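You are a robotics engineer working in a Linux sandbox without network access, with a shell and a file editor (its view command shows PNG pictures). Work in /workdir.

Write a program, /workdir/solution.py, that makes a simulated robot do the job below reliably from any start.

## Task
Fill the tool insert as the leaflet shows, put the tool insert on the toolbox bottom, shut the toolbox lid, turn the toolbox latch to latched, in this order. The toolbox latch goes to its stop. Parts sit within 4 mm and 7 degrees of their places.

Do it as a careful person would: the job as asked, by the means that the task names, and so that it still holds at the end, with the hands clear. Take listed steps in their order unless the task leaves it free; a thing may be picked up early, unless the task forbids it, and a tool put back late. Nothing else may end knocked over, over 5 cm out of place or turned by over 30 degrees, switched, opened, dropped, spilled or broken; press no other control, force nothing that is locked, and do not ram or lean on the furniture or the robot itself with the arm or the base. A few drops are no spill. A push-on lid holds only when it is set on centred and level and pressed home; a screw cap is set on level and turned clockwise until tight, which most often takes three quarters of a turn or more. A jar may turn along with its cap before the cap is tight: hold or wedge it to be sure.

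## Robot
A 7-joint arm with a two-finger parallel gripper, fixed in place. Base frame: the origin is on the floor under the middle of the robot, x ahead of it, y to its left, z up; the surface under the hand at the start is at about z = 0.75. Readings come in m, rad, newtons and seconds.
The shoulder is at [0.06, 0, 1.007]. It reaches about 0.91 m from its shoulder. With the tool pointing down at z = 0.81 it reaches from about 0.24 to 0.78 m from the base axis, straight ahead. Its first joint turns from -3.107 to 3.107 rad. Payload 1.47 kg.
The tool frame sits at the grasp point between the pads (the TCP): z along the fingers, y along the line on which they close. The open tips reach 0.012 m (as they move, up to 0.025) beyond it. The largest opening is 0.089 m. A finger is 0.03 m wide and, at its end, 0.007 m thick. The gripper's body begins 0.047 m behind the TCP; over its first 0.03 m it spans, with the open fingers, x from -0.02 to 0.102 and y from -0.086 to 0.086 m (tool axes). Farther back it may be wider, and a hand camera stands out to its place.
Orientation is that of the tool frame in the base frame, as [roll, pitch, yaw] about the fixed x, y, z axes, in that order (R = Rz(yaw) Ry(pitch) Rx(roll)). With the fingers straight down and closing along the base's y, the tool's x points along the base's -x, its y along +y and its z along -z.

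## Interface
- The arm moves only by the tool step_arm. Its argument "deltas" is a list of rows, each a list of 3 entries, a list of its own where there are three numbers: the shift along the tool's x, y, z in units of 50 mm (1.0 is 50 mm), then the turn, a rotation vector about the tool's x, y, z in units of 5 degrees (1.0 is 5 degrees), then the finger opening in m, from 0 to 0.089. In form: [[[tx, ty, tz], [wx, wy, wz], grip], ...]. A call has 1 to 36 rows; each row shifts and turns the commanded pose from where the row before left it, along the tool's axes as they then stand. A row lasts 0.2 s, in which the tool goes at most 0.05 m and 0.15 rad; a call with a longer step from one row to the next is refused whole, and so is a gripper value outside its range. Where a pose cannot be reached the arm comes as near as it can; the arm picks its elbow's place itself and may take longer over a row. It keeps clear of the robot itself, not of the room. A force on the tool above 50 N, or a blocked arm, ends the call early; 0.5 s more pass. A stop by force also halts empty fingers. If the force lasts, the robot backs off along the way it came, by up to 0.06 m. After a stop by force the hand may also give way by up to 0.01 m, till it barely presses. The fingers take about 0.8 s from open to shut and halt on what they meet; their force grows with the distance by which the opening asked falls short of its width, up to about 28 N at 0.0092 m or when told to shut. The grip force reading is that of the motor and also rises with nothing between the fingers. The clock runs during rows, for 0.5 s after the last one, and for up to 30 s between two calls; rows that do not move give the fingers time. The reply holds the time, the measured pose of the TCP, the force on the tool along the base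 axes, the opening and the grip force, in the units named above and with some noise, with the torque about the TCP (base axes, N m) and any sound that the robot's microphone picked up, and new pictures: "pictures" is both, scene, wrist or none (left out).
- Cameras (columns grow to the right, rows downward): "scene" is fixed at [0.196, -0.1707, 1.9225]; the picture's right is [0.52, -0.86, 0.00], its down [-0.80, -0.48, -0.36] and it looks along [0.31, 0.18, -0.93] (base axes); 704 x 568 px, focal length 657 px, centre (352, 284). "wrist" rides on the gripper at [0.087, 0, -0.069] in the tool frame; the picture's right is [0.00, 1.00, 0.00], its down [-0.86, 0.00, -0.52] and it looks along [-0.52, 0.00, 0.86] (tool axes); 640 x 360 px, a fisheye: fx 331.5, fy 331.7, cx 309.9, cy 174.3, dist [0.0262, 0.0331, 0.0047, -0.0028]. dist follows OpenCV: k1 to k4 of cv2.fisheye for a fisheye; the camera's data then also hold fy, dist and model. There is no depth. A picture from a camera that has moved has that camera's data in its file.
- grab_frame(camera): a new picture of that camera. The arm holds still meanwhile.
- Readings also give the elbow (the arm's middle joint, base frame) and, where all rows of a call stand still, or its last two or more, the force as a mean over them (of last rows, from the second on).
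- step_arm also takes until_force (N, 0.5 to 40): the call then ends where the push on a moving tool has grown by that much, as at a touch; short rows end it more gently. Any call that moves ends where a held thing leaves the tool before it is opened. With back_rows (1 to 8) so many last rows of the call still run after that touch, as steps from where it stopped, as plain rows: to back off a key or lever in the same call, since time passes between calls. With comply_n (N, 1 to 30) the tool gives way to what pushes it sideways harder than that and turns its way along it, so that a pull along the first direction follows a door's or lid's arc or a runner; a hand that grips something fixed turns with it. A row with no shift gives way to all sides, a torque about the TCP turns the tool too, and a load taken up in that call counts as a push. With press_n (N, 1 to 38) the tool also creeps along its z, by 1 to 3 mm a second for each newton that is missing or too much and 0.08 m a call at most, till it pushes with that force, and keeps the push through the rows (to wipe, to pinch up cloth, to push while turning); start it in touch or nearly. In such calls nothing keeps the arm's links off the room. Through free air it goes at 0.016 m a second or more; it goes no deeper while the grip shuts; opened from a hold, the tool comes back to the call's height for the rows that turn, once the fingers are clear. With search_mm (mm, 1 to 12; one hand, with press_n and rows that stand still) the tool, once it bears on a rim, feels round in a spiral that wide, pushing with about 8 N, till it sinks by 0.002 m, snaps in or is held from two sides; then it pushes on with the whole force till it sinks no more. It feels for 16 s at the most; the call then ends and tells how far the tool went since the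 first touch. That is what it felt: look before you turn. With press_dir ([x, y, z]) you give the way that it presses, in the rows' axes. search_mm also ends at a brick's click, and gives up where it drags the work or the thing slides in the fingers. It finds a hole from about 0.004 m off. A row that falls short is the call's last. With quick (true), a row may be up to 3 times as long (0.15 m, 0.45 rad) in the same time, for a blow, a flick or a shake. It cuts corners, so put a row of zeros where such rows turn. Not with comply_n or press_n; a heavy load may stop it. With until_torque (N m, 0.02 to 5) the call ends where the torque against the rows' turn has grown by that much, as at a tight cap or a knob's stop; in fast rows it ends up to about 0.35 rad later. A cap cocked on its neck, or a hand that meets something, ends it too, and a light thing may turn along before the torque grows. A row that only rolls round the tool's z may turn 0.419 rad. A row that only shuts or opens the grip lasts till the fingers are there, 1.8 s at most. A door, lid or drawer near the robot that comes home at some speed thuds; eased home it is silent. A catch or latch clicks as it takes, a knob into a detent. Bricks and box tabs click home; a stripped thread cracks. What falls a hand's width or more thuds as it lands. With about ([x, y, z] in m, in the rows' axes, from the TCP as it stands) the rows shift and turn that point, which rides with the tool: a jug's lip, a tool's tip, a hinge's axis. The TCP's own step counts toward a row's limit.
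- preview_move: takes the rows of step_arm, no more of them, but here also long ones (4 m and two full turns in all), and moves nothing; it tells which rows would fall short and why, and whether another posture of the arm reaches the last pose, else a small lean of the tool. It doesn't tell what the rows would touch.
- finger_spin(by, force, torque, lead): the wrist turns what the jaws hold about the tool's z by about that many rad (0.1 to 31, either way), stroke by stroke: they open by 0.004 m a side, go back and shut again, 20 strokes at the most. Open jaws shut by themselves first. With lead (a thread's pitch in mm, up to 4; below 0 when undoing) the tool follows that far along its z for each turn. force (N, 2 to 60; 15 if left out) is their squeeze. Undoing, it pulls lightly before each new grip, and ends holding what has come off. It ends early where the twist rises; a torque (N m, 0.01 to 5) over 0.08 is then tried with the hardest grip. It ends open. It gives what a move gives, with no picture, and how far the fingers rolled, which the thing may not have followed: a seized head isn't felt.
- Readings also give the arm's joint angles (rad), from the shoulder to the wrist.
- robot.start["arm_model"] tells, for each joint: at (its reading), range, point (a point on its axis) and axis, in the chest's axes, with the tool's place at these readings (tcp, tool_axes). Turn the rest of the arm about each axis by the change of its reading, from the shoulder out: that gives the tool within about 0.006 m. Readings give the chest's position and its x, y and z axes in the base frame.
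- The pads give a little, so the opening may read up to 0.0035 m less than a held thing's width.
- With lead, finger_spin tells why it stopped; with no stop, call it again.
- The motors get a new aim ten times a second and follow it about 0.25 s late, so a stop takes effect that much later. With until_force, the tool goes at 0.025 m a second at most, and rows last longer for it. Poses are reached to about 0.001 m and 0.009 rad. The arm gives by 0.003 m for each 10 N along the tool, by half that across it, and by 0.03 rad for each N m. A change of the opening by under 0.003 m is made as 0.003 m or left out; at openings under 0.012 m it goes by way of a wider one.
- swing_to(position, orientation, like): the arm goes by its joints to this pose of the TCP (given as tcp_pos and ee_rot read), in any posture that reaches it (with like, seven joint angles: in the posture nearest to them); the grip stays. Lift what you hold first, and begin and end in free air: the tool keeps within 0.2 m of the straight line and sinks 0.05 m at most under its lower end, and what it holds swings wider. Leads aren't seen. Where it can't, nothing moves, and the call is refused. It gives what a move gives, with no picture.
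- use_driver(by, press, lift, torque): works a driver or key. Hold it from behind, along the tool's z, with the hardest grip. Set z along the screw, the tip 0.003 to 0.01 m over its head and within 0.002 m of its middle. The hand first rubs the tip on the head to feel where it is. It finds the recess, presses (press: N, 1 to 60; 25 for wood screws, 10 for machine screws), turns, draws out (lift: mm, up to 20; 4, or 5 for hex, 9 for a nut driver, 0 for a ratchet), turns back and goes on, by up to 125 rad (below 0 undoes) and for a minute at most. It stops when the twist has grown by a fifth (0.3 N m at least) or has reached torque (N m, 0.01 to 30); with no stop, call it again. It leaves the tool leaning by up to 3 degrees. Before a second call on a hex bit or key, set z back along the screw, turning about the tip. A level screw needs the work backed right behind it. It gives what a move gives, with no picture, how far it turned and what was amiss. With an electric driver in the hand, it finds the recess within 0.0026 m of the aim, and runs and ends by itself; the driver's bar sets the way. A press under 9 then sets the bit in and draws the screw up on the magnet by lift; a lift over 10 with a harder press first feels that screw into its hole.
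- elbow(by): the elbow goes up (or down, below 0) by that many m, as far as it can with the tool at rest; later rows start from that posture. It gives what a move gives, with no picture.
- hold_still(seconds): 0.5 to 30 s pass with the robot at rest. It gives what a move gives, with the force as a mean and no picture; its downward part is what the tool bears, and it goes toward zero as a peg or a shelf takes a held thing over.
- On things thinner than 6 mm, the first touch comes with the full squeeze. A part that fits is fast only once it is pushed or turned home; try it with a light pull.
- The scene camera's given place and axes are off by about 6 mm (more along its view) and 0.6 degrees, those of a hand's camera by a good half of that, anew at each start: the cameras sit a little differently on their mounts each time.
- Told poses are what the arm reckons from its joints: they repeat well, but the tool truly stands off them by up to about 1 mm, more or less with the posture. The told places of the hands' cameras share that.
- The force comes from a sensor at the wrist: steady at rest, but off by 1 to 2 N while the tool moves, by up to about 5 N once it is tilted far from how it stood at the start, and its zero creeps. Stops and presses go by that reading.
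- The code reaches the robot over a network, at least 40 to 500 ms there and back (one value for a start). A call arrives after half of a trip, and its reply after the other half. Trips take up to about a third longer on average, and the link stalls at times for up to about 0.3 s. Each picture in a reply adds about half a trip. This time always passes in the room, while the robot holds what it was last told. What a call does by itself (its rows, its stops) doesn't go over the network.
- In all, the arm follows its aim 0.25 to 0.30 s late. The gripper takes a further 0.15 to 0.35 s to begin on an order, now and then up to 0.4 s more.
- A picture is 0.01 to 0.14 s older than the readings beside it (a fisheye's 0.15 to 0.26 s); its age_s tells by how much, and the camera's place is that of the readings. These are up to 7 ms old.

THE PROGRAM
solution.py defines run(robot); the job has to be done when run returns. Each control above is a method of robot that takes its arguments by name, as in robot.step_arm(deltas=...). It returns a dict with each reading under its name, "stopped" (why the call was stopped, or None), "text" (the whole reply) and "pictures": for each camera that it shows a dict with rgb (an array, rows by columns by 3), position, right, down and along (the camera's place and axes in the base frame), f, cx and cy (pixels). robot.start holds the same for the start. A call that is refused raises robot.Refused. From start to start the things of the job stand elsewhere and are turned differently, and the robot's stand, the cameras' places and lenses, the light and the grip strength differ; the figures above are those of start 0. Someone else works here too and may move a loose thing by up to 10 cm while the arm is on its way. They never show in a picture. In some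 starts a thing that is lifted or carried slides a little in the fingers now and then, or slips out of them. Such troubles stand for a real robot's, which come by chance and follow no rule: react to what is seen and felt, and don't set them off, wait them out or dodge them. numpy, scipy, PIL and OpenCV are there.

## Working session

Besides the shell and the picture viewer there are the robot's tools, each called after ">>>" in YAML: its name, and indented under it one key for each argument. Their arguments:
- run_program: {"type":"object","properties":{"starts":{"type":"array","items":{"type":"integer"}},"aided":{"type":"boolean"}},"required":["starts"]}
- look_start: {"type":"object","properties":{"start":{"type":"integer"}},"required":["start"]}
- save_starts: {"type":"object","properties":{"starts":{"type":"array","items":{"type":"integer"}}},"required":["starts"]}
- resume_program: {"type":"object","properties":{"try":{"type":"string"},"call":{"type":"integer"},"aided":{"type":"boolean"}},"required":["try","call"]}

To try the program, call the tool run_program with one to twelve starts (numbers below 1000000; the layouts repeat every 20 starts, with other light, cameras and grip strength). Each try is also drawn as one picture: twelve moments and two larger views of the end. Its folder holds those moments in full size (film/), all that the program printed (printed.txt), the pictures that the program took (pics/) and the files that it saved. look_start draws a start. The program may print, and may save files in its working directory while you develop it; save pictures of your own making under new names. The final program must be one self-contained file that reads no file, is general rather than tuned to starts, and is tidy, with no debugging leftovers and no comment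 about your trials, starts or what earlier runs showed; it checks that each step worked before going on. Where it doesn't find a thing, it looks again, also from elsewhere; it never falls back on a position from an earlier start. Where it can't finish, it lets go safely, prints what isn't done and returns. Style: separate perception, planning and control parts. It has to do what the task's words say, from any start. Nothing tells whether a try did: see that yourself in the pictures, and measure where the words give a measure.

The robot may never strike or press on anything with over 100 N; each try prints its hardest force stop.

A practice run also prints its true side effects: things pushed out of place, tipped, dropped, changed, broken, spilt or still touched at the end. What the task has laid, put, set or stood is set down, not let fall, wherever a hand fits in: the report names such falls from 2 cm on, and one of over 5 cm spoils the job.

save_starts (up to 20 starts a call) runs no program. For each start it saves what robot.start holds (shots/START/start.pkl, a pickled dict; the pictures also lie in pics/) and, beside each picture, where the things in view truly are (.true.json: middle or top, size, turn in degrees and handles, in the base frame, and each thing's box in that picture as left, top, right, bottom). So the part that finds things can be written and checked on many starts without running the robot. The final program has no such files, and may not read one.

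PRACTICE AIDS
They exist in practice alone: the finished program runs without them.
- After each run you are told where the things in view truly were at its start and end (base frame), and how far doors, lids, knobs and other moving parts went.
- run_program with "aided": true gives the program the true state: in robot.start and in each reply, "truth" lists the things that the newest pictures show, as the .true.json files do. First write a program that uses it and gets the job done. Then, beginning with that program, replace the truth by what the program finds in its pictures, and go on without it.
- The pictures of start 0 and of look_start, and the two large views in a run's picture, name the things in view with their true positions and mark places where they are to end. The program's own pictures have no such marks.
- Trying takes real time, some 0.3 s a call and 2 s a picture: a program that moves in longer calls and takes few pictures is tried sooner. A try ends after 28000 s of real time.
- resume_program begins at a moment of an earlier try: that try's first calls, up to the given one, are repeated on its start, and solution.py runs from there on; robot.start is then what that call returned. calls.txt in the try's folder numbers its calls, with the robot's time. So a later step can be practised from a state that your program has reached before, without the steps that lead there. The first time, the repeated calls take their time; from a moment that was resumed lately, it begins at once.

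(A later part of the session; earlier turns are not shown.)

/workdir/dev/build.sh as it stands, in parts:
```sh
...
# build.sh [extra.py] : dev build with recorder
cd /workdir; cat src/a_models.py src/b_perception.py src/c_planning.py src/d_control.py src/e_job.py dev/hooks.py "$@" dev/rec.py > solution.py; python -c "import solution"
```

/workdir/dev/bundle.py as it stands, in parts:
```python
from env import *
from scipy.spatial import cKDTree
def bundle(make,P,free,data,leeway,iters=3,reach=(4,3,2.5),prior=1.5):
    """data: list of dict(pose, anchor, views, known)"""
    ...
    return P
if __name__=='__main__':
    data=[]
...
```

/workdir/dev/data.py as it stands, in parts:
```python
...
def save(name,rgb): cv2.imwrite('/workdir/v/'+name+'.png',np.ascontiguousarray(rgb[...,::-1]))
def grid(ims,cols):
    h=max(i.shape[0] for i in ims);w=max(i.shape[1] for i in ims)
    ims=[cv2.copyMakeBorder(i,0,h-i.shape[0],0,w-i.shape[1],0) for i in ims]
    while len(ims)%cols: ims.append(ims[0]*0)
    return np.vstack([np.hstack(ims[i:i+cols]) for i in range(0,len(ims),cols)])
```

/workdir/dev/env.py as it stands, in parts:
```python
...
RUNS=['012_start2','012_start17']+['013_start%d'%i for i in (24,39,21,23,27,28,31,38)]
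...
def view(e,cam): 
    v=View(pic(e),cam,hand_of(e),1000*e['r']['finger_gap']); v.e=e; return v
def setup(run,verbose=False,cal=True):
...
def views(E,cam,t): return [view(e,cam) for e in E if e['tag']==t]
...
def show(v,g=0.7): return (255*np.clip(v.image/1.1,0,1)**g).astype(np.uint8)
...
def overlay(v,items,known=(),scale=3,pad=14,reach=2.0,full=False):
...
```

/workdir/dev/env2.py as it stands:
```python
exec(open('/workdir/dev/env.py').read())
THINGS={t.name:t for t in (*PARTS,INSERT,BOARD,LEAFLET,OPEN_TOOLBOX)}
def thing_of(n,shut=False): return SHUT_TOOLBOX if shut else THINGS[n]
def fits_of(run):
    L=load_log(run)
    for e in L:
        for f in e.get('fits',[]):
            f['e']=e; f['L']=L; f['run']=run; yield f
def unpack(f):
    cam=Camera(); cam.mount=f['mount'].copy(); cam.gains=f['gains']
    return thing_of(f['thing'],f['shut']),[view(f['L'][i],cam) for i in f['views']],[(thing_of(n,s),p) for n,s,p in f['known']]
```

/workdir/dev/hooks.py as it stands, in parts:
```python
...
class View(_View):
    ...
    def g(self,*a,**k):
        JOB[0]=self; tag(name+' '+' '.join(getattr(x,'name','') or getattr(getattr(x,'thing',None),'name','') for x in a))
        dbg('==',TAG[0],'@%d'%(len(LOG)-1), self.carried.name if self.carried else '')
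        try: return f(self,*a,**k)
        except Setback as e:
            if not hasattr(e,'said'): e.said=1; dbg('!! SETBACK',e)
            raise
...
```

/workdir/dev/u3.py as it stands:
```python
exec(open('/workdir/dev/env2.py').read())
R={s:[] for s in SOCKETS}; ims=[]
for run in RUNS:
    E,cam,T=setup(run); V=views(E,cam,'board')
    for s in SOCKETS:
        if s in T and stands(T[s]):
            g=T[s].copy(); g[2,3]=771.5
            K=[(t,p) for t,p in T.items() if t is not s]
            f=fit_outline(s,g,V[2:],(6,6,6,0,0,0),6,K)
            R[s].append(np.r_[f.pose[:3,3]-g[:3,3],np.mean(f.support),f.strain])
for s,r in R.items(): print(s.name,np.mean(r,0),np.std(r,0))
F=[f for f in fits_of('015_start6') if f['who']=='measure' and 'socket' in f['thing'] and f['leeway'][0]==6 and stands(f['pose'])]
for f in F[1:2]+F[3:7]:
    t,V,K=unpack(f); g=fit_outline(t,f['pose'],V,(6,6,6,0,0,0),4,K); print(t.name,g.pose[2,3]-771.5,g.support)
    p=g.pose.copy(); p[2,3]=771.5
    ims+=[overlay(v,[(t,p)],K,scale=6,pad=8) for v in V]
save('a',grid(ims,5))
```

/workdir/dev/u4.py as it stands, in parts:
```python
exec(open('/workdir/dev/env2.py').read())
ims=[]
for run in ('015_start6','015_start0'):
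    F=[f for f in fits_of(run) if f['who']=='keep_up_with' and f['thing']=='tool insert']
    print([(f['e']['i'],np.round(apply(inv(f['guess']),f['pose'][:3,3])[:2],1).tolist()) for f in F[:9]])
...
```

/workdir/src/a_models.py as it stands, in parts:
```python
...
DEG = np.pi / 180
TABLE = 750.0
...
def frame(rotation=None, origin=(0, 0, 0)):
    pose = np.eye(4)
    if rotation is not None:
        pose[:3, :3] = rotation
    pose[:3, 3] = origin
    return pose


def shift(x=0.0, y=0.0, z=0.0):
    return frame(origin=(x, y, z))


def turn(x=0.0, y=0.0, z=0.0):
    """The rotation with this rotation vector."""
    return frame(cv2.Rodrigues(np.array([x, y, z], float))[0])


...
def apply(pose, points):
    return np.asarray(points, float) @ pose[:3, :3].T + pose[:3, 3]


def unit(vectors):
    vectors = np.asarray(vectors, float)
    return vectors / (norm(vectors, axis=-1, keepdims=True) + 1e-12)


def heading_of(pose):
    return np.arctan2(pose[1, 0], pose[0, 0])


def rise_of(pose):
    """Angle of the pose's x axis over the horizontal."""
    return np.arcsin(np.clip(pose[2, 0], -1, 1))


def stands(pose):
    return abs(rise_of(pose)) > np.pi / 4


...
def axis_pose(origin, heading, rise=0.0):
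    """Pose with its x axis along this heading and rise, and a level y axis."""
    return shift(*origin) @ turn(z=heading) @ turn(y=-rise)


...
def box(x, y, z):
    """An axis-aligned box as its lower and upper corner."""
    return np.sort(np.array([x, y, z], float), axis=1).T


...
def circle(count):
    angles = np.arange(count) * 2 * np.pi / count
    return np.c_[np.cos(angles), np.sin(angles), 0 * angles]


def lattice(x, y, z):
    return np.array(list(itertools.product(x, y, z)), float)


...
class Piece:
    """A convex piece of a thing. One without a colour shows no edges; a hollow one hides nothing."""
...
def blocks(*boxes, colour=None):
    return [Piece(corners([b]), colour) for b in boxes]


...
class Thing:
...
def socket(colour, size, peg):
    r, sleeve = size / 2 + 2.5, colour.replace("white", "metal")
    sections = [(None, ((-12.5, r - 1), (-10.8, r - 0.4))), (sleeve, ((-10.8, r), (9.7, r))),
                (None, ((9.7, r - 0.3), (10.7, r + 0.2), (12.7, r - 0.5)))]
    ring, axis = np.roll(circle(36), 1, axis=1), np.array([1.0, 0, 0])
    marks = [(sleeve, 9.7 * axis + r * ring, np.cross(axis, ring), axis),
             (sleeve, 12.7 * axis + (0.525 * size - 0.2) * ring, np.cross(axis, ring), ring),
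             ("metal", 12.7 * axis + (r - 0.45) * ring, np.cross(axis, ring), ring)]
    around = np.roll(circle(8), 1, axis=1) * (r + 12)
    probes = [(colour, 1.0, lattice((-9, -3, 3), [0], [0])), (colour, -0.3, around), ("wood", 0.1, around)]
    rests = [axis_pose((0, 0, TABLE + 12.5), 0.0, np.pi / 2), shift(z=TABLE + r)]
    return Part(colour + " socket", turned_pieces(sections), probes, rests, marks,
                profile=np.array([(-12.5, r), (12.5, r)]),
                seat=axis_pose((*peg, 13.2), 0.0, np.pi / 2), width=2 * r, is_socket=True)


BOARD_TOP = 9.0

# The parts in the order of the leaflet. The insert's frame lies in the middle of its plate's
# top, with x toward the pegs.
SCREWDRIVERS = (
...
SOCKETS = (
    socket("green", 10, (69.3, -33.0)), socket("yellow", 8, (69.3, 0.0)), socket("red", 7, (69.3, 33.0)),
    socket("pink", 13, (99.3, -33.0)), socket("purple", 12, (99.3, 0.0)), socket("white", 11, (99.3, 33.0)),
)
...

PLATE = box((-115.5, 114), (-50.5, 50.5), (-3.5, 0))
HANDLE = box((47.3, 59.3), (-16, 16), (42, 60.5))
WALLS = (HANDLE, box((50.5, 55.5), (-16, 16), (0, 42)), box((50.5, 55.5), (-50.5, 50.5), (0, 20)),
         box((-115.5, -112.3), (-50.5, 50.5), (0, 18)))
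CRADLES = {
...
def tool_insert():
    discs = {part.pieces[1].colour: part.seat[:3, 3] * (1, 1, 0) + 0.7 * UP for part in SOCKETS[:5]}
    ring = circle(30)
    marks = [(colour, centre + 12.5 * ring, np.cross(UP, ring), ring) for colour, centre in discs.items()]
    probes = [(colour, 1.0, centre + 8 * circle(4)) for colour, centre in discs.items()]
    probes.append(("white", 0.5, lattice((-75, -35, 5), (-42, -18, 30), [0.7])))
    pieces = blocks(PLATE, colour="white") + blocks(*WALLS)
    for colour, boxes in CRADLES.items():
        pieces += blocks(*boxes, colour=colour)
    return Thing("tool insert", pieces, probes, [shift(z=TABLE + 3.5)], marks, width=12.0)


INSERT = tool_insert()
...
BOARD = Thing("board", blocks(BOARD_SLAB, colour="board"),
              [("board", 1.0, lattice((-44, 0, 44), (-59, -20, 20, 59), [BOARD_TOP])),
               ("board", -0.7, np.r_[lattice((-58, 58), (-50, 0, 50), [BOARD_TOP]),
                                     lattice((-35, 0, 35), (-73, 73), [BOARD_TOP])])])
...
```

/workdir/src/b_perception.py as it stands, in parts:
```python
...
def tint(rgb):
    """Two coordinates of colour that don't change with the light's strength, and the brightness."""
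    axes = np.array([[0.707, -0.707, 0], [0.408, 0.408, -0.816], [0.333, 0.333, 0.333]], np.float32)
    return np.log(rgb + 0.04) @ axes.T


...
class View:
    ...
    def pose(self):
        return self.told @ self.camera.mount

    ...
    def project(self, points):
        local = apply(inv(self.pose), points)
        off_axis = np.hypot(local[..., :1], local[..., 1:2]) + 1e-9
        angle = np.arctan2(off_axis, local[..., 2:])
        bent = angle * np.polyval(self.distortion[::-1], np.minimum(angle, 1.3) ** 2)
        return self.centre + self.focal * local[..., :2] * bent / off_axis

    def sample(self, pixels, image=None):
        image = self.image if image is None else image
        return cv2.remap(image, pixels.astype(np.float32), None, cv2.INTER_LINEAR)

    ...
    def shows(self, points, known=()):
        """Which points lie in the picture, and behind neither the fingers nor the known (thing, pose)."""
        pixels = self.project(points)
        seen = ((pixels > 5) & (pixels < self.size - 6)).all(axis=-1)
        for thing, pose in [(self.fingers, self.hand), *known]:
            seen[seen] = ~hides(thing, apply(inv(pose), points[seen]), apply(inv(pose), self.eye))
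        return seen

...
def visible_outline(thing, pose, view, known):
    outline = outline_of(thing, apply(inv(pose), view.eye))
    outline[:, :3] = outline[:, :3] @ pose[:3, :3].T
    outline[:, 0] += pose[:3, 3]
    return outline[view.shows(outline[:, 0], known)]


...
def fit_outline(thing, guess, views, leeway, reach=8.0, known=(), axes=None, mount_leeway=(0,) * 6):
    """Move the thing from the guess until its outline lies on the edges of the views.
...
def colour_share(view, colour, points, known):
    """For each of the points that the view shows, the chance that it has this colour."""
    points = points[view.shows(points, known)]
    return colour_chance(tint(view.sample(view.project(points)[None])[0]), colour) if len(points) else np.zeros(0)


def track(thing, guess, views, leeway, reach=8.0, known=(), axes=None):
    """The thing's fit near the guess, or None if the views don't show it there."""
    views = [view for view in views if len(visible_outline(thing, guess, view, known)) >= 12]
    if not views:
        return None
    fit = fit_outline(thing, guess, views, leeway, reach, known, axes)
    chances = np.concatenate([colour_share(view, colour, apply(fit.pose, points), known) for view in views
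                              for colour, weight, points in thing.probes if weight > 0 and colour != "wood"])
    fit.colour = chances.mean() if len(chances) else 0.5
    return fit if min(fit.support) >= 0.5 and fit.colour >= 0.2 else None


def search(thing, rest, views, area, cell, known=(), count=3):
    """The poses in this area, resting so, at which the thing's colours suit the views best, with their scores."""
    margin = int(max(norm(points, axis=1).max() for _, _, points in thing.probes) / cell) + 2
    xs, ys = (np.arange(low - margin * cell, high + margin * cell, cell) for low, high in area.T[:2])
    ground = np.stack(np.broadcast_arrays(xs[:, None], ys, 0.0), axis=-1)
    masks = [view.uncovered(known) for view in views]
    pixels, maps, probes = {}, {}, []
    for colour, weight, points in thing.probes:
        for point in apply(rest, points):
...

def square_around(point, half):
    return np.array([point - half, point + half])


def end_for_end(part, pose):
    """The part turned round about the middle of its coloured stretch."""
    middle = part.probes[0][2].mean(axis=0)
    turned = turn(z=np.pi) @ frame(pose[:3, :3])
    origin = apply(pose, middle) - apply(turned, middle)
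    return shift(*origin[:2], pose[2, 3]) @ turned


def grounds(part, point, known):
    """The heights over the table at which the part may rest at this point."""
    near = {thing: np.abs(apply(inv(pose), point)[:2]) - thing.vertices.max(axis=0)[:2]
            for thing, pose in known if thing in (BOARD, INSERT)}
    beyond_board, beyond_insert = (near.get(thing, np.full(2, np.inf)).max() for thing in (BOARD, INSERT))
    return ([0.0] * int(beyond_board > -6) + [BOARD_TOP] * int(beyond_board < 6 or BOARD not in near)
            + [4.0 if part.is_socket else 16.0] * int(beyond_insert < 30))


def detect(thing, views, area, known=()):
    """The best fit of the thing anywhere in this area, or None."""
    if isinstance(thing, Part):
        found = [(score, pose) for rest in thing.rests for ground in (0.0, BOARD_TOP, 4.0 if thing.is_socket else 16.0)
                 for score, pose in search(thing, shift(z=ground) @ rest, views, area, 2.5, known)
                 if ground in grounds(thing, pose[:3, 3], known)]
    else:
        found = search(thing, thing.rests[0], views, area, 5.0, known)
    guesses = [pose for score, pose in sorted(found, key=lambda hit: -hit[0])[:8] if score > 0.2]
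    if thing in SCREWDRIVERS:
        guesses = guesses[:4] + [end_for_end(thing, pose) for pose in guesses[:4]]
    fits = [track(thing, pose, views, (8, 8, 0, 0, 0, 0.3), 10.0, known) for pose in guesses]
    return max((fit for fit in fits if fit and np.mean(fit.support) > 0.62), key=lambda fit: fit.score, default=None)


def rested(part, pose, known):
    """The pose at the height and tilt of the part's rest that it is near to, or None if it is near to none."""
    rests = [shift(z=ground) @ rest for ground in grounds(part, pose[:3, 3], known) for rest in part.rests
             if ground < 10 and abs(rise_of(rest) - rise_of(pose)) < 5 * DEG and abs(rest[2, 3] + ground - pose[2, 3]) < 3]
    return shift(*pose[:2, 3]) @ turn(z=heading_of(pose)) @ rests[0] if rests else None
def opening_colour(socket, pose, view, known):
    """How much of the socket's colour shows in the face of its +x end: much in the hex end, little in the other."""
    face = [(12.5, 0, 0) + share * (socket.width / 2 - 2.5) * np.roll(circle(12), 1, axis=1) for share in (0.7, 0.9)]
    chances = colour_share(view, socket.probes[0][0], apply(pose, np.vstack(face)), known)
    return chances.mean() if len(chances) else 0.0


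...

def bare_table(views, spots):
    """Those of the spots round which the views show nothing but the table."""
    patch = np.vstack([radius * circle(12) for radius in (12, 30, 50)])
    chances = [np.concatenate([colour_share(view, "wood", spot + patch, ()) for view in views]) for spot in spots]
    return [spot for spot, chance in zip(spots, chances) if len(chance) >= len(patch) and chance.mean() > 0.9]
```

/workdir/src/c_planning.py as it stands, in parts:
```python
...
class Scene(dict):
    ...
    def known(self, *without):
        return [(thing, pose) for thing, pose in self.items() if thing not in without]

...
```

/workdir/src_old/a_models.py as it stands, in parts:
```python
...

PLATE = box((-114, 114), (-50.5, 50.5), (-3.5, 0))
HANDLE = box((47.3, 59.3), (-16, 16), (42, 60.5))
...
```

View /workdir/v/a.png

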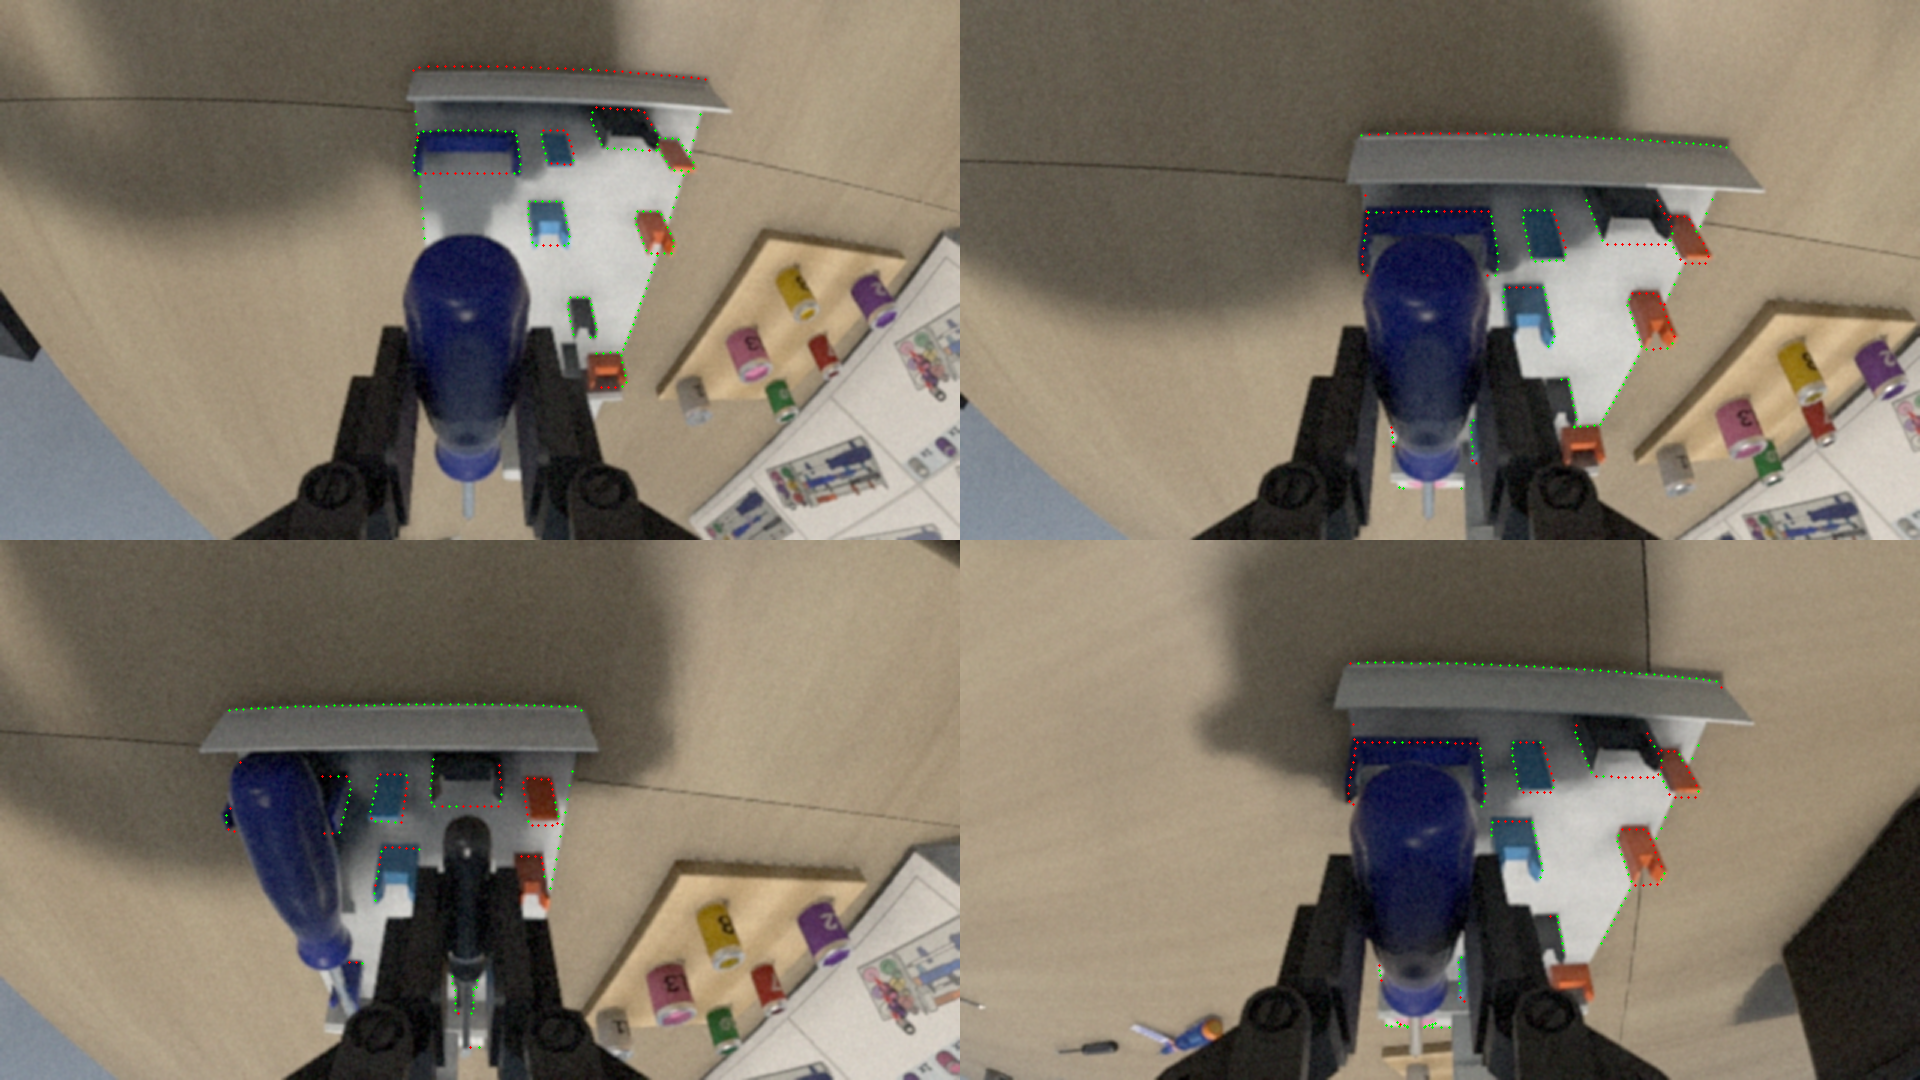

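```bash
cd /workdir; cat > dev/u5.py <<'EOF'
import sys; sys.path.insert(0,'/workdir/dev')
exec(open('/workdir/dev/env2.py').read())
src=open('/workdir/dev/bundle.py').read(); exec(src[src.index('from scipy'):src.index("if __name__")])
def make(P):
    global PLATE
    pcs=blocks(box((P['x0'],P['x1']),(-P['y'],P['y']),(-3.5,0)),box((P['w0'],-112.3),(-P['wy'],P['wy']),(0,P['wh'])),colour='white')+blocks(*WALLS[:3])+INSERT.pieces[5:]
    return Thing('i',pcs,INSERT.probes,INSERT.rests,INSERT.marks)
data=[]
for run in ('015_start6','015_start0'):
    F=[f for f in fits_of(run) if f['thing']=='tool insert' and f['who']=='keep_up_with']
    for f in F[:8]+F[12:14]:
        t,V,K=unpack(f); data.append(dict(anchor=f['pose'],pose=f['pose'],views=V,known=K))
for run in RUNS[:4]:
    E,cam,T=setup(run)
    for v in views(E,cam,'cal'): data.append(dict(anchor=T[INSERT],pose=T[INSERT],views=[v]))
P=bundle(make,dict(x0=-114,x1=114,y=50.5,w0=-114,wy=50.5,wh=17),'x0 x1 y w0 wy wh'.split(),data,(2,2,.2,0,0,.01),4)
th=make(P)
print([np.round(fit_outline(th,d['pose'],d['views'],(2,2,0,0,0,.02),4,d.get('known',())).support[0],2).item() for d in data])
save('a',grid([overlay(d['views'][0],[(th,d['pose'])],d.get('known',()),scale=1.5,full=True) for d in (data[1],data[4],data[-1],data[-2])],2))
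EOF
python dev/u5.py
```

```text
0 support 0.78 {'x0': -114.18, 'x1': 114.1, 'y': 50.45, 'w0': -115.24, 'wy': 50.68, 'wh': 18.07}
1 support 0.87 {'x0': -114.07, 'x1': 114.1, 'y': 50.45, 'w0': -115.14, 'wy': 50.73, 'wh': 18.23}
2 support 0.88 {'x0': -114.05, 'x1': 114.1, 'y': 50.45, 'w0': -115.0, 'wy': 50.78, 'wh': 18.36}
3 support 0.88 {'x0': -114.07, 'x1': 114.1, 'y': 50.45, 'w0': -115.1, 'wy': 50.77, 'wh': 18.28}
[0.79, 0.72, 0.82, 0.81, 0.8, 0.84, 0.89, 0.88, 0.93, 0.88, 0.83, 0.77, 0.87, 0.83, 0.78, 0.81, 0.9, 0.89, 0.96, 0.91, 0.93, 0.94, 0.94, 0.9, 0.92, 0.95, 0.93, 0.91, 0.9, 0.96, 0.94, 0.92, 0.91, 0.97]
```

View /workdir/v/a.png

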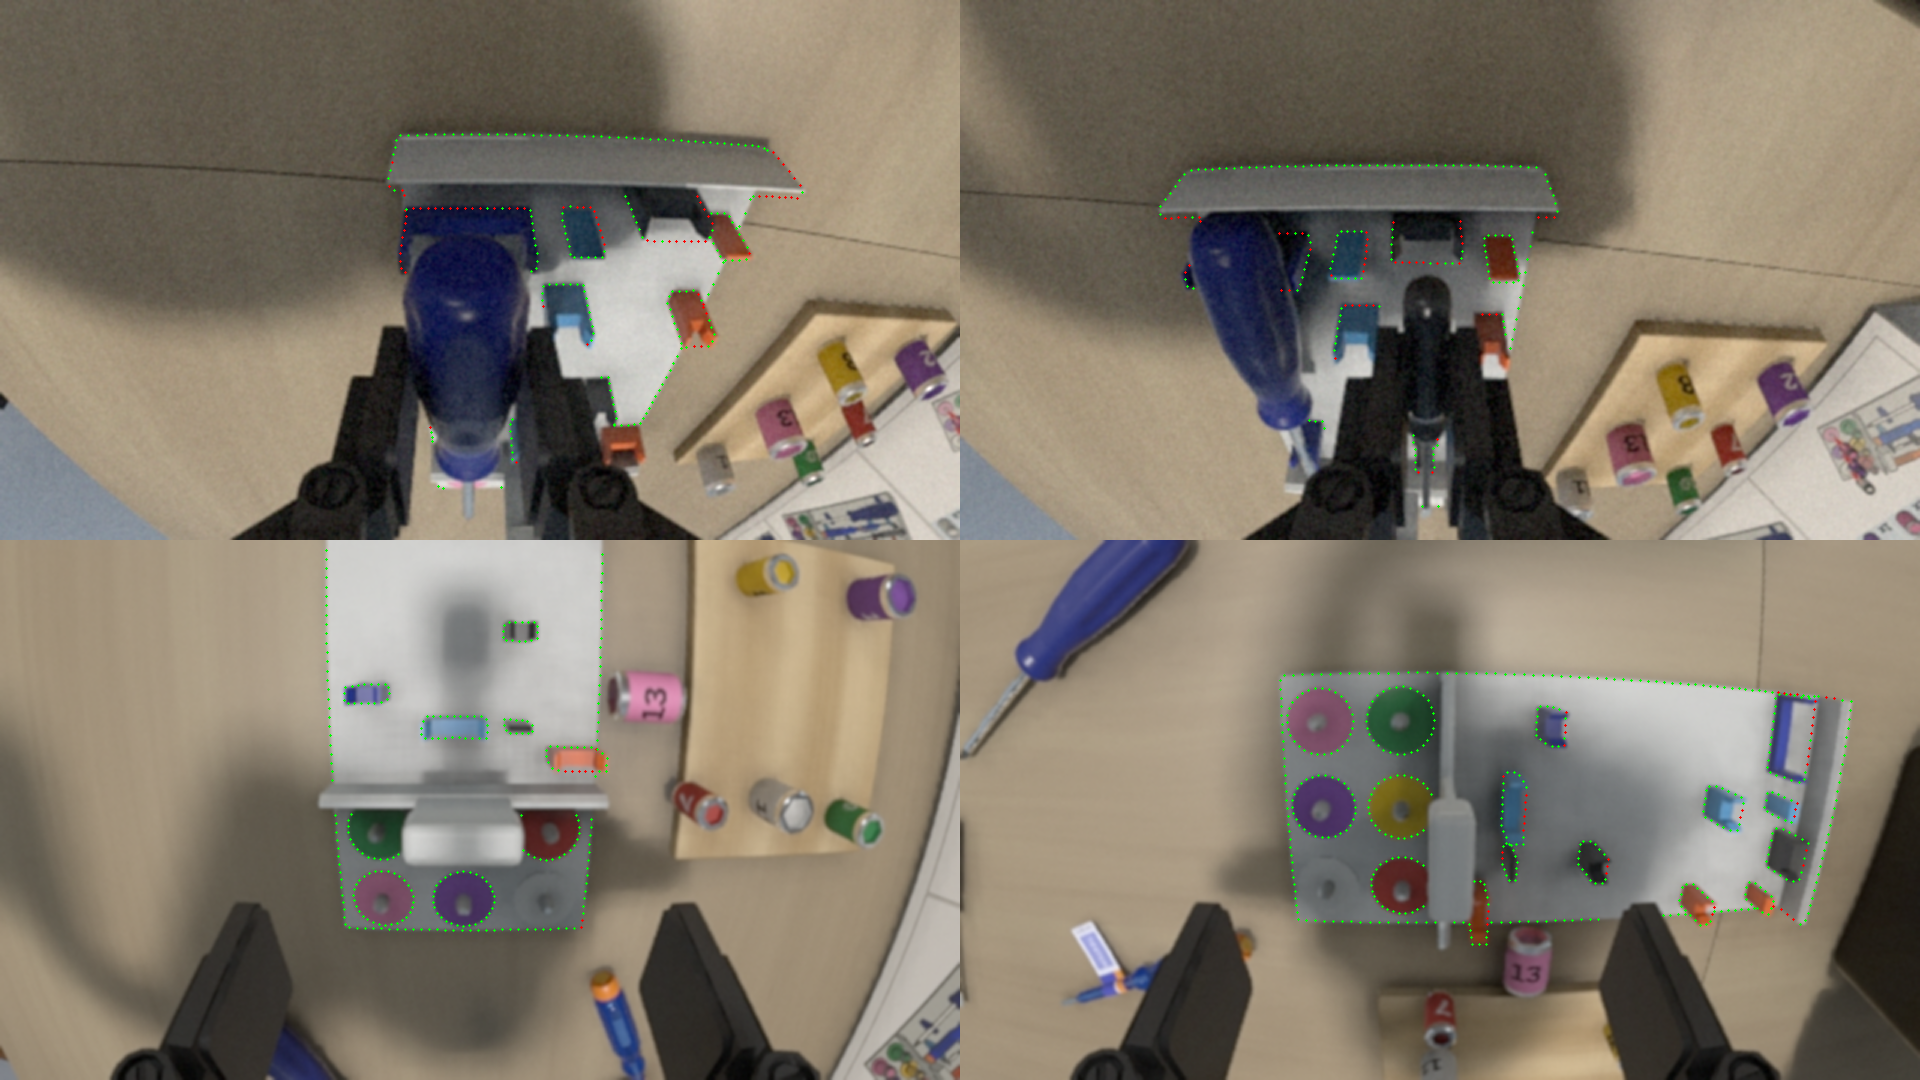

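```bash
cd /workdir; python - <<'EOF'
s=open('dev/u5.py').read()
a=s.index('    pcs=blocks'); b=s.index('    return Thing')
s=s[:a]+"""    wall=np.r_[lattice((P['x0'],P['x0']+1),(-50.5,50.5),[-3.5]),lattice((P['w0'],P['w0']+1.2),(-P['wy'],P['wy']),[P['wh']])]
    pcs=blocks(box((P['x0'],114),(-50.5,50.5),(-3.5,0)),colour='white')+[Piece(wall,'white')]+blocks(*WALLS[:3])+INSERT.pieces[5:]
"""+s[b:]
s=s.replace("dict(x0=-114,x1=114,y=50.5,w0=-114,wy=50.5,wh=17),'x0 x1 y w0 wy wh'.split(),data,(2,2,.2,0,0,.01),4","dict(x0=-113,w0=-115,wy=50.5,wh=18),'x0 w0 wy wh'.split(),data,(2,2,.2,0,0,.01),5")
open('dev/u5.py','w').write(s)
EOF
python dev/u5.py
```

```text
0 support 0.77 {'x0': -113.89, 'w0': -114.81, 'wy': 50.76, 'wh': 18.57}
1 support 0.85 {'x0': -113.97, 'w0': -114.84, 'wy': 50.91, 'wh': 18.56}
2 support 0.87 {'x0': -113.97, 'w0': -114.85, 'wy': 50.91, 'wh': 18.55}
3 support 0.87 {'x0': -113.97, 'w0': -114.85, 'wy': 50.92, 'wh': 18.55}
4 support 0.87 {'x0': -113.98, 'w0': -114.87, 'wy': 50.91, 'wh': 18.53}
[0.83, 0.8, 0.87, 0.86, 0.86, 0.88, 0.9, 0.86, 0.93, 0.86, 0.84, 0.42, 0.88, 0.86, 0.41, 0.83, 0.91, 0.89, 0.95, 0.91, 0.92, 0.94, 0.94, 0.9, 0.92, 0.96, 0.94, 0.91, 0.9, 0.96, 0.94, 0.92, 0.91, 0.97]
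```

```bash
cd /workdir; python - <<'EOF'
p='src/a_models.py'; s=open(p).read()
s=s.replace("PLATE = box((-115.5, 114),","PLATE = box((-114, 114),").replace("box((-115.5, -112.3), (-50.5, 50.5), (0, 18)))","box((-116, -112.3), (-51.5, 51.5), (-4.5, 18)))")
s=s.replace("""    sections = [(None, ((-12.5, r - 1), (-10.8, r - 0.4))), (sleeve, ((-10.8, r), (9.7, r))),
                (None, ((9.7, r - 0.3), (10.7, r + 0.2), (12.7, r - 0.5)))]""","""    sections = [(None, ((-12.5, r - 1), (-10.1, r - 0.4))), (sleeve, ((-10.1, r), (10.3, r))),
                (None, ((10.3, r - 0.3), (11.1, r + 0.2), (13.1, r - 0.5)))]""")
s=s.replace("(sleeve, 9.7 * axis","(sleeve, 10.3 * axis").replace("12.7 * axis","13.1 * axis")
s=s.replace("""(colour, 1.0, lattice((-9, -3, 3), [0], [0])), (colour, -0.3, around), ("wood", 0.1, around)]""","""(colour, 0.25, within), (colour, -0.3, around), ("wood", 0.1, around)]""")
s=s.replace("""    around = np.roll(circle(8), 1, axis=1) * (r + 12)
""","""    within, around = lattice((-9, -4, 1), (-r / 2, r / 2), (-r / 2, r / 2)), np.roll(circle(8), 1, axis=1) * (r + 12)
""")
open(p,'w').write(s)
EOF
cat > dev/u6.py <<'EOF'
exec(open('/workdir/dev/env2.py').read())
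for run in ('015_start6','015_start0'):
    F=[f for f in fits_of(run) if f['thing']=='tool insert' and f['who']=='keep_up_with']
    ref=[f for f in fits_of(run)][0]['pose']; out=[]
    for f in F[:31]:
        t,V,K=unpack(f); g=fit_outline(t,f['guess'],V,(3,3,0,0,0,.05),6,K)
        out.append('%d(%.1f %.1f)'%(100*g.support[0],*apply(inv(ref),g.pose[:3,3])[:2]))
    print(*out)
EOF
python dev/u6.py; python dev/u3.py | cut -c1-100
```

```text
77(0.2 0.9) 77(0.7 1.3) 82(2.0 3.1) 76(1.6 2.7) 77(1.9 2.7) 82(1.5 2.7) 89(1.2 3.1) 86(0.9 2.9) 87(1.2 2.9) 89(1.2 3.1) 82(0.9 3.1) 80(1.2 3.9) 92(1.4 4.3) 87(1.8 4.3) 93(0.4 4.9) 92(-0.0 4.9) 85(0.5 4.7) 91(0.3 4.8) 84(-0.3 4.6) 74(-0.5 4.5) 81(1.1 4.5) 94(2.0 4.8) 87(2.2 5.1) 96(1.8 5.0) 86(1.6 5.0) 76(1.6 4.9) 85(1.8 4.8) 90(1.3 4.7) 85(1.4 4.9) 91(1.9 5.0) 82(2.3 4.6)
79(1.6 -3.5) 80(1.5 -3.7) 86(3.1 -1.8) 85(3.3 -2.0) 75(3.4 -2.2) 82(3.6 -1.8) 92(3.4 -2.2) 89(3.1 -2.5) 86(3.3 -2.1)
green socket [ 0.21 -0.33 -0.06  0.81  0.39] [0.48 1.02 0.3  0.03 0.11]
yellow socket [-0.2   0.05 -0.48  0.81  0.44] [1.01 0.88 0.7  0.07 0.13]
red socket [ 0.22 -0.2   0.73  0.83  0.26] [0.68 0.81 0.38 0.03 0.14]
pink socket [ 0.2  -0.31  0.87  0.74  0.45] [0.75 0.9  0.6  0.26 0.25]
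purple socket [ 0.26 -0.04  0.52  0.84  0.37] [0.79 0.94 0.75 0.05 0.14]
white socket [ 0.21 -0.88  0.48  0.7   0.38] [0.58 1.64 0.61 0.21 0.14]
green socket 0.6194355349914531 [np.float64(0.8106060606060606), np.float64(0.7651515151515151)]
yellow socket 0.6806569045887727 [np.float64(0.8661417322834646), np.float64(0.78125)]
red socket 0.6991506984128364 [np.float64(0.9133858267716536), np.float64(0.84251968503937)]
pink socket 1.6090247392553465 [np.float64(0.8814814814814815), np.float64(0.8222222222222222)]
purple socket 1.2880016780394499 [np.float64(0.7835820895522388), np.float64(0.8955223880597015)]
```

```bash
cd /workdir; cat > dev/u7.py <<'EOF'
exec(open('/workdir/dev/env2.py').read())
ims=[]
for run in ('012_start2','013_start39'):
    E,cam,T=setup(run); V=[view(e,cam) for e in E if e['tag'] in('board','lying','cal')]
    for s in SOCKETS:
        if not stands(T[s]):
            K=[(t,p) for t,p in T.items() if t is not s]
            f=track(s,T[s],V[4:],(4,4,3,0,0,.2),8,K) or fit_outline(s,T[s],V[4:],(4,4,3,0,0,.2),8,K); print(s.name,np.round(f.support,2),f.pose[:3,3]-T[s][:3,3])
            for v in V:
                if v.shows(f.pose[None,:3,3],K)[0]:
                    c=unit(v.eye-f.pose[:3,3])@f.pose[:3,0]; end=f.pose if c>0 else f.pose@turn(z=np.pi)
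                    print('  cos %.2f dist %d open %.2f'%(c,norm(v.eye-f.pose[:3,3]),opening_colour(s,end,v,K)))
                    u=v.project(f.pose[:3,3]).astype(int); im=show(v)[max(u[1]-38,0):u[1]+38,max(u[0]-38,0):u[0]+38]; ims.append(cv2.resize(im,None,fx=3,fy=3,interpolation=cv2.INTER_CUBIC))
save('a',grid(ims,7))
F=[f for f in fits_of('015_start6') if f['who']=='measure' and 'socket' in f['thing'] and f['leeway'][0]==6 and stands(f['pose'])]
for f in F:
    t,V,K=unpack(f); print(t.name,[round(float(opening_colour(t,f['pose'],v,K)),2) for v in V])
EOF
python dev/u7.py
```

```text
purple socket [0.62 0.68 0.57 0.71 0.59] [-0.   -0.01  1.41]
  cos 0.75 dist 280 open 0.07
  cos 0.77 dist 280 open 0.03
  cos 0.22 dist 247 open 0.01
  cos 0.05 dist 175 open 0.00
  cos 0.33 dist 179 open 0.01
  cos 0.28 dist 202 open 0.07
  cos 0.63 dist 166 open 0.25
pink socket [0.99 0.95 0.92 0.91 0.74 0.75 0.84] [0.99 1.38 1.67]
  cos 0.32 dist 212 open 0.37
  cos 0.07 dist 181 open 0.00
  cos 0.56 dist 217 open 0.19
  cos 0.36 dist 187 open 0.28
  cos -0.21 dist 244 open 0.00
  cos -0.50 dist 198 open 0.00
  cos -0.29 dist 185 open 0.02
  cos -0.25 dist 185 open 0.00
  cos 0.00 dist 168 open 0.00
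  cos 0.02 dist 169 open 0.00
  cos 0.53 dist 169 open 0.14
green socket [0.56, 0.88]
green socket [0.64, 0.84]
yellow socket [0.68, 0.55]
yellow socket [0.66, 0.55]
red socket [0.8, 0.79]
pink socket [0.91, 0.92]
purple socket [0.94, 0.9]
white socket [0.68, 0.7]
```

View /workdir/v/a.png

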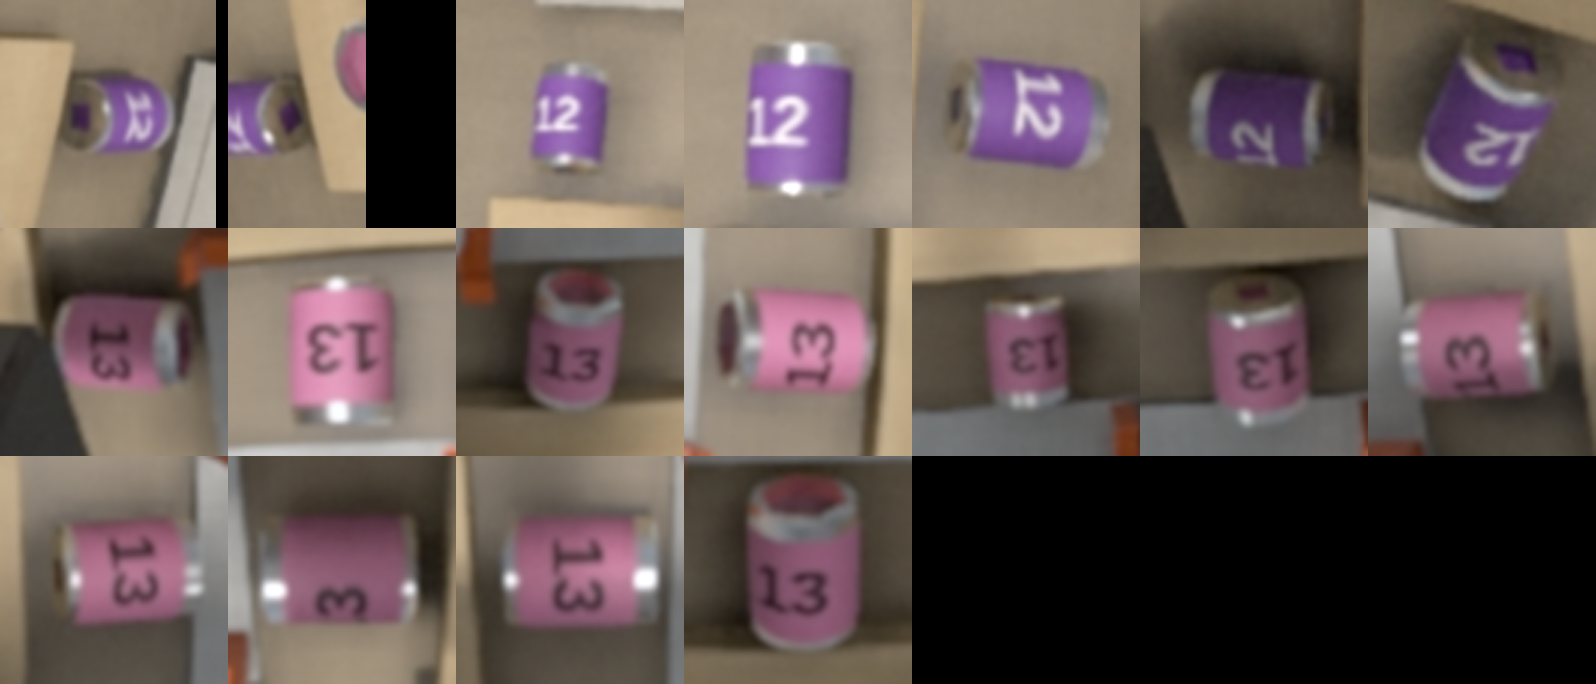

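```bash
cd /workdir; python - <<'EOF'
p='/workdir/src/b_perception.py'; s=open(p).read()
a=s.index('def track('); b=s.index('def search(')
s=s[:a]+'''def showing(thing, pose, views, known):
    return [view for view in views if len(visible_outline(thing, pose, view, known)) >= 12]


def track(thing, guess, views, leeway, reach=8.0, known=(), axes=None):
    """The thing's fit near the guess, or None if the views don't show it there."""
    views = showing(thing, guess, views, known)
    if not views:
        return None
    fit = fit_outline(thing, guess, views, leeway, reach, known, axes)
    chances = np.concatenate([colour_share(view, colour, apply(fit.pose, points), known) for view in views
                              for colour, weight, points in thing.probes if weight > 0 and colour != "wood"])
    fit.colour = chances.mean() if len(chances) else 0.5
    return fit if min(fit.support) >= 0.5 and fit.strain < 2.5 else None


'''+s[b:]
a=s.index('\n\ndef square_around'); b=s.index('def bare_table')
s=s[:a]+'''def square_around(point, half):
    return np.array([point - half, point + half])


def end_for_end(part, pose):
    """The part turned round about the middle of its coloured stretch."""
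    if part.is_socket:
        return pose @ turn(z=np.pi)
    middle = part.probes[0][2].mean(axis=0)
    turned = turn(z=np.pi) @ frame(pose[:3, :3])
    origin = apply(pose, middle) - apply(turned, middle)
    return shift(*origin[:2], pose[2, 3]) @ turned


def beyond(thing, point, known):
    """How far the point lies outside the known thing's footprint; infinity if the thing isn't known."""
    return min(((np.abs(apply(inv(pose), point)) - thing.vertices.max(axis=0))[:2].max()
                for other, pose in known if other is thing), default=np.inf)


def grounds(point, known):
    """The heights of the open surfaces on which a part may rest at this point: the table and the board."""
    off_board, off_insert = beyond(BOARD, point, known), beyond(INSERT, point, known)
    return [ground for ground, here in ((0.0, off_board > -6), (BOARD_TOP, off_board < 6 or off_board == np.inf))
            if here and off_insert > 0]


def rested(part, pose, known):
    """The pose at the height and tilt of the part's rest where it is near to one; None where it lies too deep."""
    rest = part.rests[0 if stands(pose) else -1]
    rise, floors = rise_of(pose if stands(pose) else rest), grounds(pose[:3, 3], known)
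    for ground in floors:
        if abs(rest[2, 3] + ground - pose[2, 3]) < 3 and abs(rise - rise_of(pose)) < 5 * DEG:
            return axis_pose((*pose[:2, 3], rest[2, 3] + ground), heading_of(pose), rise)
    return pose if pose[2, 3] > rest[2, 3] + min(floors, default=PLATE_TOP) - 3 else None


def wide_apart(views, point):
    """Whether the views look at the point from sides different enough to tell its height."""
    ways = unit([view.eye - point for view in views]).reshape(-1, 3)
    return (ways @ ways.T).min(initial=1.0) < np.cos(35 * DEG)


def locate(thing, guess, views, known):
    """The fit of a thing that is at rest near the guess, or None."""
    views, lies = showing(thing, guess, views, known), not stands(guess)
    in_depth = isinstance(thing, Part) and wide_apart(views, guess[:3, 3])
    fit = track(thing, guess, views, (8, 8, 6 * in_depth, 0, 0.1 * in_depth * lies, 0.3 * lies), 10, known)
    if fit and in_depth:
        fit.pose = rested(thing, fit.pose, known)
    return fit if fit and fit.pose is not None else None


def guesses_for(part, views, area, known):
    """Poses that the colours suggest, with their scores.

    On the insert, whose own colours are like the parts', they count only if the views can tell the height.
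    """
    on_insert = PLATE_TOP + 12 * (not part.is_socket)
    for rest, ground in itertools.product(part.rests, (0.0, BOARD_TOP, on_insert)):
        for score, pose in search(part, shift(z=ground) @ rest, views, area, 2.5, known):
            point = pose[:3, 3]
            if ground in grounds(point, known) or (ground == on_insert and beyond(INSERT, point, known) < 30
                                                   and wide_apart(showing(part, pose, views, known), point)):
                yield score, pose


def detect(thing, views, area, known):
    """The best fit of the thing anywhere in this area, or None."""
    is_part = isinstance(thing, Part)
    found = guesses_for(thing, views, area, known) if is_part else search(thing, thing.rests[0], views, area, 5.0, known)
    guesses = [pose for score, pose in sorted(found, key=lambda hit: -hit[0])[:5] if score > 0.15]
    guesses += [end_for_end(thing, pose) for pose in guesses if is_part]
    fits = filter(None, [locate(thing, pose, views, known) for pose in guesses])
    return max((fit for fit in fits if np.mean(fit.support) > 0.62 and fit.colour > 0.2),
               key=lambda fit: fit.score, default=None)


def hex_evidence(socket, pose, view):
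    """How much better the hexagon than the square drive explains the opening in the socket's +x end."""
    span = np.arange(-9, 9.1, 0.4)
    face = lattice([0], span, span)
    face = face[norm(face, axis=1) < socket.width / 2 - 0.8]
    centres = lattice([12.7], *[np.arange(-1.5, 1.6, 0.5)] * 2)
    looks = tint(view.sample(view.project(apply(pose, centres[:, None] + face)))) * (1, 1, 0.2)
    looks -= looks.mean(axis=1, keepdims=True)
    looks /= norm(looks, axis=(1, 2), keepdims=True) + 1e-9

    def explained(sides, across):
        flats = np.roll(circle(8 * sides), 1, axis=1).reshape(sides, 8, 3)
        shapes = np.tanh((across / 2 - (flats @ face.T).max(axis=0)) / 0.7)
        return norm(unit(shapes - shapes.mean(axis=1, keepdims=True)) @ looks, axis=2).max()

    return explained(6, socket.width - 5) - explained(4, SQUARE_DRIVE)


def hex_first(socket, pose, views):
    """The socket's pose with x toward its hex end, or None if the views don't show an end."""
    ends, lead = (pose, end_for_end(socket, pose)), []
    for sign, end in zip((1, -1), ends):
        lead += [sign * hex_evidence(socket, end, view) for view in views
                 if unit(view.eye - end[:3, 3]) @ end[:3, 0] > 0.5 and view.shows(apply(end, [(12.5, 0, 0)]))[0]]
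    return ends[int(sum(lead) < 0)] if lead else None


'''+s[b:]
s=s.replace("for radius in (12, 30, 50)])","for radius in (12, 30, 55, 85)])")
open(p,'w').write(s)
p='/workdir/src/a_models.py'; s=open(p).read()
s=s.replace("BOARD_TOP = 9.0\n","BOARD_TOP = 9.0\nPLATE_TOP = 3.5\nSQUARE_DRIVE = 6.35\n").replace("(-50.5, 50.5), (-3.5, 0))","(-50.5, 50.5), (-PLATE_TOP, 0))").replace("[shift(z=TABLE + 3.5)]","[shift(z=TABLE + PLATE_TOP)]")
open(p,'w').write(s)
EOF
cat > dev/u7.py <<'EOF'
exec(open('/workdir/dev/env2.py').read())
R={s:[] for s in SOCKETS}
for run in RUNS:
    E,cam,T=setup(run); V=[view(e,cam) for e in E if e['tag'] in('board','lying','cal')]
    for s in SOCKETS:
        K=[(t,p) for t,p in T.items() if t is not s]
        if not stands(T[s]):
            for g in (T[s],end_for_end(s,T[s])):
                f=fit_outline(s,g,showing(s,g,V[4:],K),(4,4,3,0,0,.2),8,K); print(s.name,np.round(f.support,2),f.pose[:3,3]-T[s][:3,3])
                for v in V:
                    if v.shows(f.pose[None,:3,3],K)[0]:
                        c=unit(v.eye-f.pose[:3,3])@f.pose[:3,0]; end=f.pose if c>0 else f.pose@turn(z=np.pi)
                        if abs(c)>.3: print('  cos %.2f dist %d ev %.2f'%(c,norm(v.eye-f.pose[:3,3]),hex_evidence(s,end,v)),end=';')
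                print()
        else:
            f=locate(s,T[s],V[6:8],K)
            if f: R[s]+=[hex_evidence(s,f.pose,v) for v in V[6:8] if v.shows(f.pose[None,:3,3],K)[0]]
for s,r in R.items(): print(s.name,np.sort(r))
F=[f for f in fits_of('015_start6') if f['who']=='measure' and 'socket' in f['thing'] and f['leeway'][0]==6 and stands(f['pose'])]
for f in F:
    t,V,K=unpack(f); print(t.name,[round(float(hex_evidence(t,f['pose'],v)),2) for v in V])
EOF
python dev/u7.py
```

```text
purple socket [0.62 0.68 0.57 0.71 0.59] [-0.   -0.01  1.41]
  cos 0.75 dist 280 ev -0.40;  cos 0.77 dist 280 ev -0.41;  cos 0.33 dist 179 ev -0.22;  cos 0.63 dist 166 ev -0.42;
purple socket [0.9  0.78 0.91 0.74 0.84] [-1.82 -0.44  3.46]
  cos -0.76 dist 277 ev -0.41;  cos -0.77 dist 278 ev -0.41;  cos -0.32 dist 177 ev -0.28;  cos -0.63 dist 164 ev -0.42;
pink socket [0.99 0.95 0.92 0.91 0.74 0.75 0.84] [0.99 1.38 1.67]
  cos 0.32 dist 212 ev 0.01;  cos 0.56 dist 217 ev 0.13;  cos 0.36 dist 187 ev 0.00;  cos -0.50 dist 198 ev -0.33;  cos 0.53 dist 169 ev 0.09;
pink socket [0.67 0.56 0.66 0.59 0.7  0.68 0.91] [0.28 1.43 1.97]
  cos -0.31 dist 211 ev 0.00;  cos -0.55 dist 216 ev 0.18;  cos -0.35 dist 187 ev 0.02;  cos 0.50 dist 198 ev -0.32;  cos -0.53 dist 169 ev 0.19;
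green socket [-0.08 -0.02  0.08  0.09  0.1   0.11  0.12  0.12  0.12  0.12  0.13  0.13  0.14  0.17  0.2   0.2   0.22  0.22  0.24  0.27]
yellow socket [-0.11 -0.09 -0.07 -0.06 -0.06 -0.05 -0.04 -0.01  0.    0.    0.    0.    0.01  0.01  0.02  0.02  0.03  0.03  0.05  0.05]
red socket [-0.01 -0.01 -0.   -0.    0.01  0.01  0.01  0.01  0.02  0.02  0.02  0.02  0.03  0.03  0.03  0.03  0.03  0.04  0.04  0.04]
pink socket [0.27 0.32 0.36 0.36 0.38 0.39 0.4  0.43 0.45 0.45 0.46 0.46 0.47 0.48 0.49 0.52]
purple socket [0.15 0.23 0.24 0.25 0.27 0.27 0.32 0.32 0.33 0.33 0.36 0.37 0.38 0.39 0.4  0.4  0.42 0.44]
white socket [0.06 0.09 0.11 0.12 0.13 0.15 0.16 0.17 0.18 0.19 0.19 0.2  0.28 0.32 0.34 0.38 0.41 0.43]
green socket [-0.02, 0.09]
green socket [0.1, 0.07]
yellow socket [-0.03, -0.03]
yellow socket [-0.03, -0.03]
red socket [0.01, 0.01]
pink socket [0.44, 0.4]
purple socket [0.39, 0.33]
white socket [0.17, 0.31]
```

```bash
cd /workdir; cat > dev/u8.py <<'EOF'
exec(open('/workdir/dev/env2.py').read())
ims=[]
for run,s,flip in (('012_start2',SOCKETS[4],1),('013_start39',SOCKETS[3],0)):
    E,cam,T=setup(run); V=[view(e,cam) for e in E if e['tag'] in('board','lying','cal')]
    K=[(t,p) for t,p in T.items() if t is not s]; g=end_for_end(s,T[s]) if flip else T[s]
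    W=showing(s,g,V,K)
    f=fit_outline(s,g,W,(4,4,6,0,0.1,.2),8,K); print(T[s][:3,3],f.pose[:3,3],rise_of(f.pose)/DEG,np.round(f.support,2),f.strain)
    ims+=[overlay(v,[(s,f.pose)],K,scale=5,pad=8) for v in W[-7:]]
save('a',grid(ims,7))
EOF
python dev/u8.py
```

```text
[740. 102. 758.] [738.18 101.73 761.37] -1.1120621125220524 [0.86 0.78 0.89 0.76 0.92 0.73 0.83] 2.1539434265871296
[651. -46. 759.] [651.77 -44.57 760.41] -0.18556028720496712 [0.7  0.84 0.8  0.78 0.99 0.94 0.92 0.91 0.79 0.76 0.85] 1.0271961361911777
```

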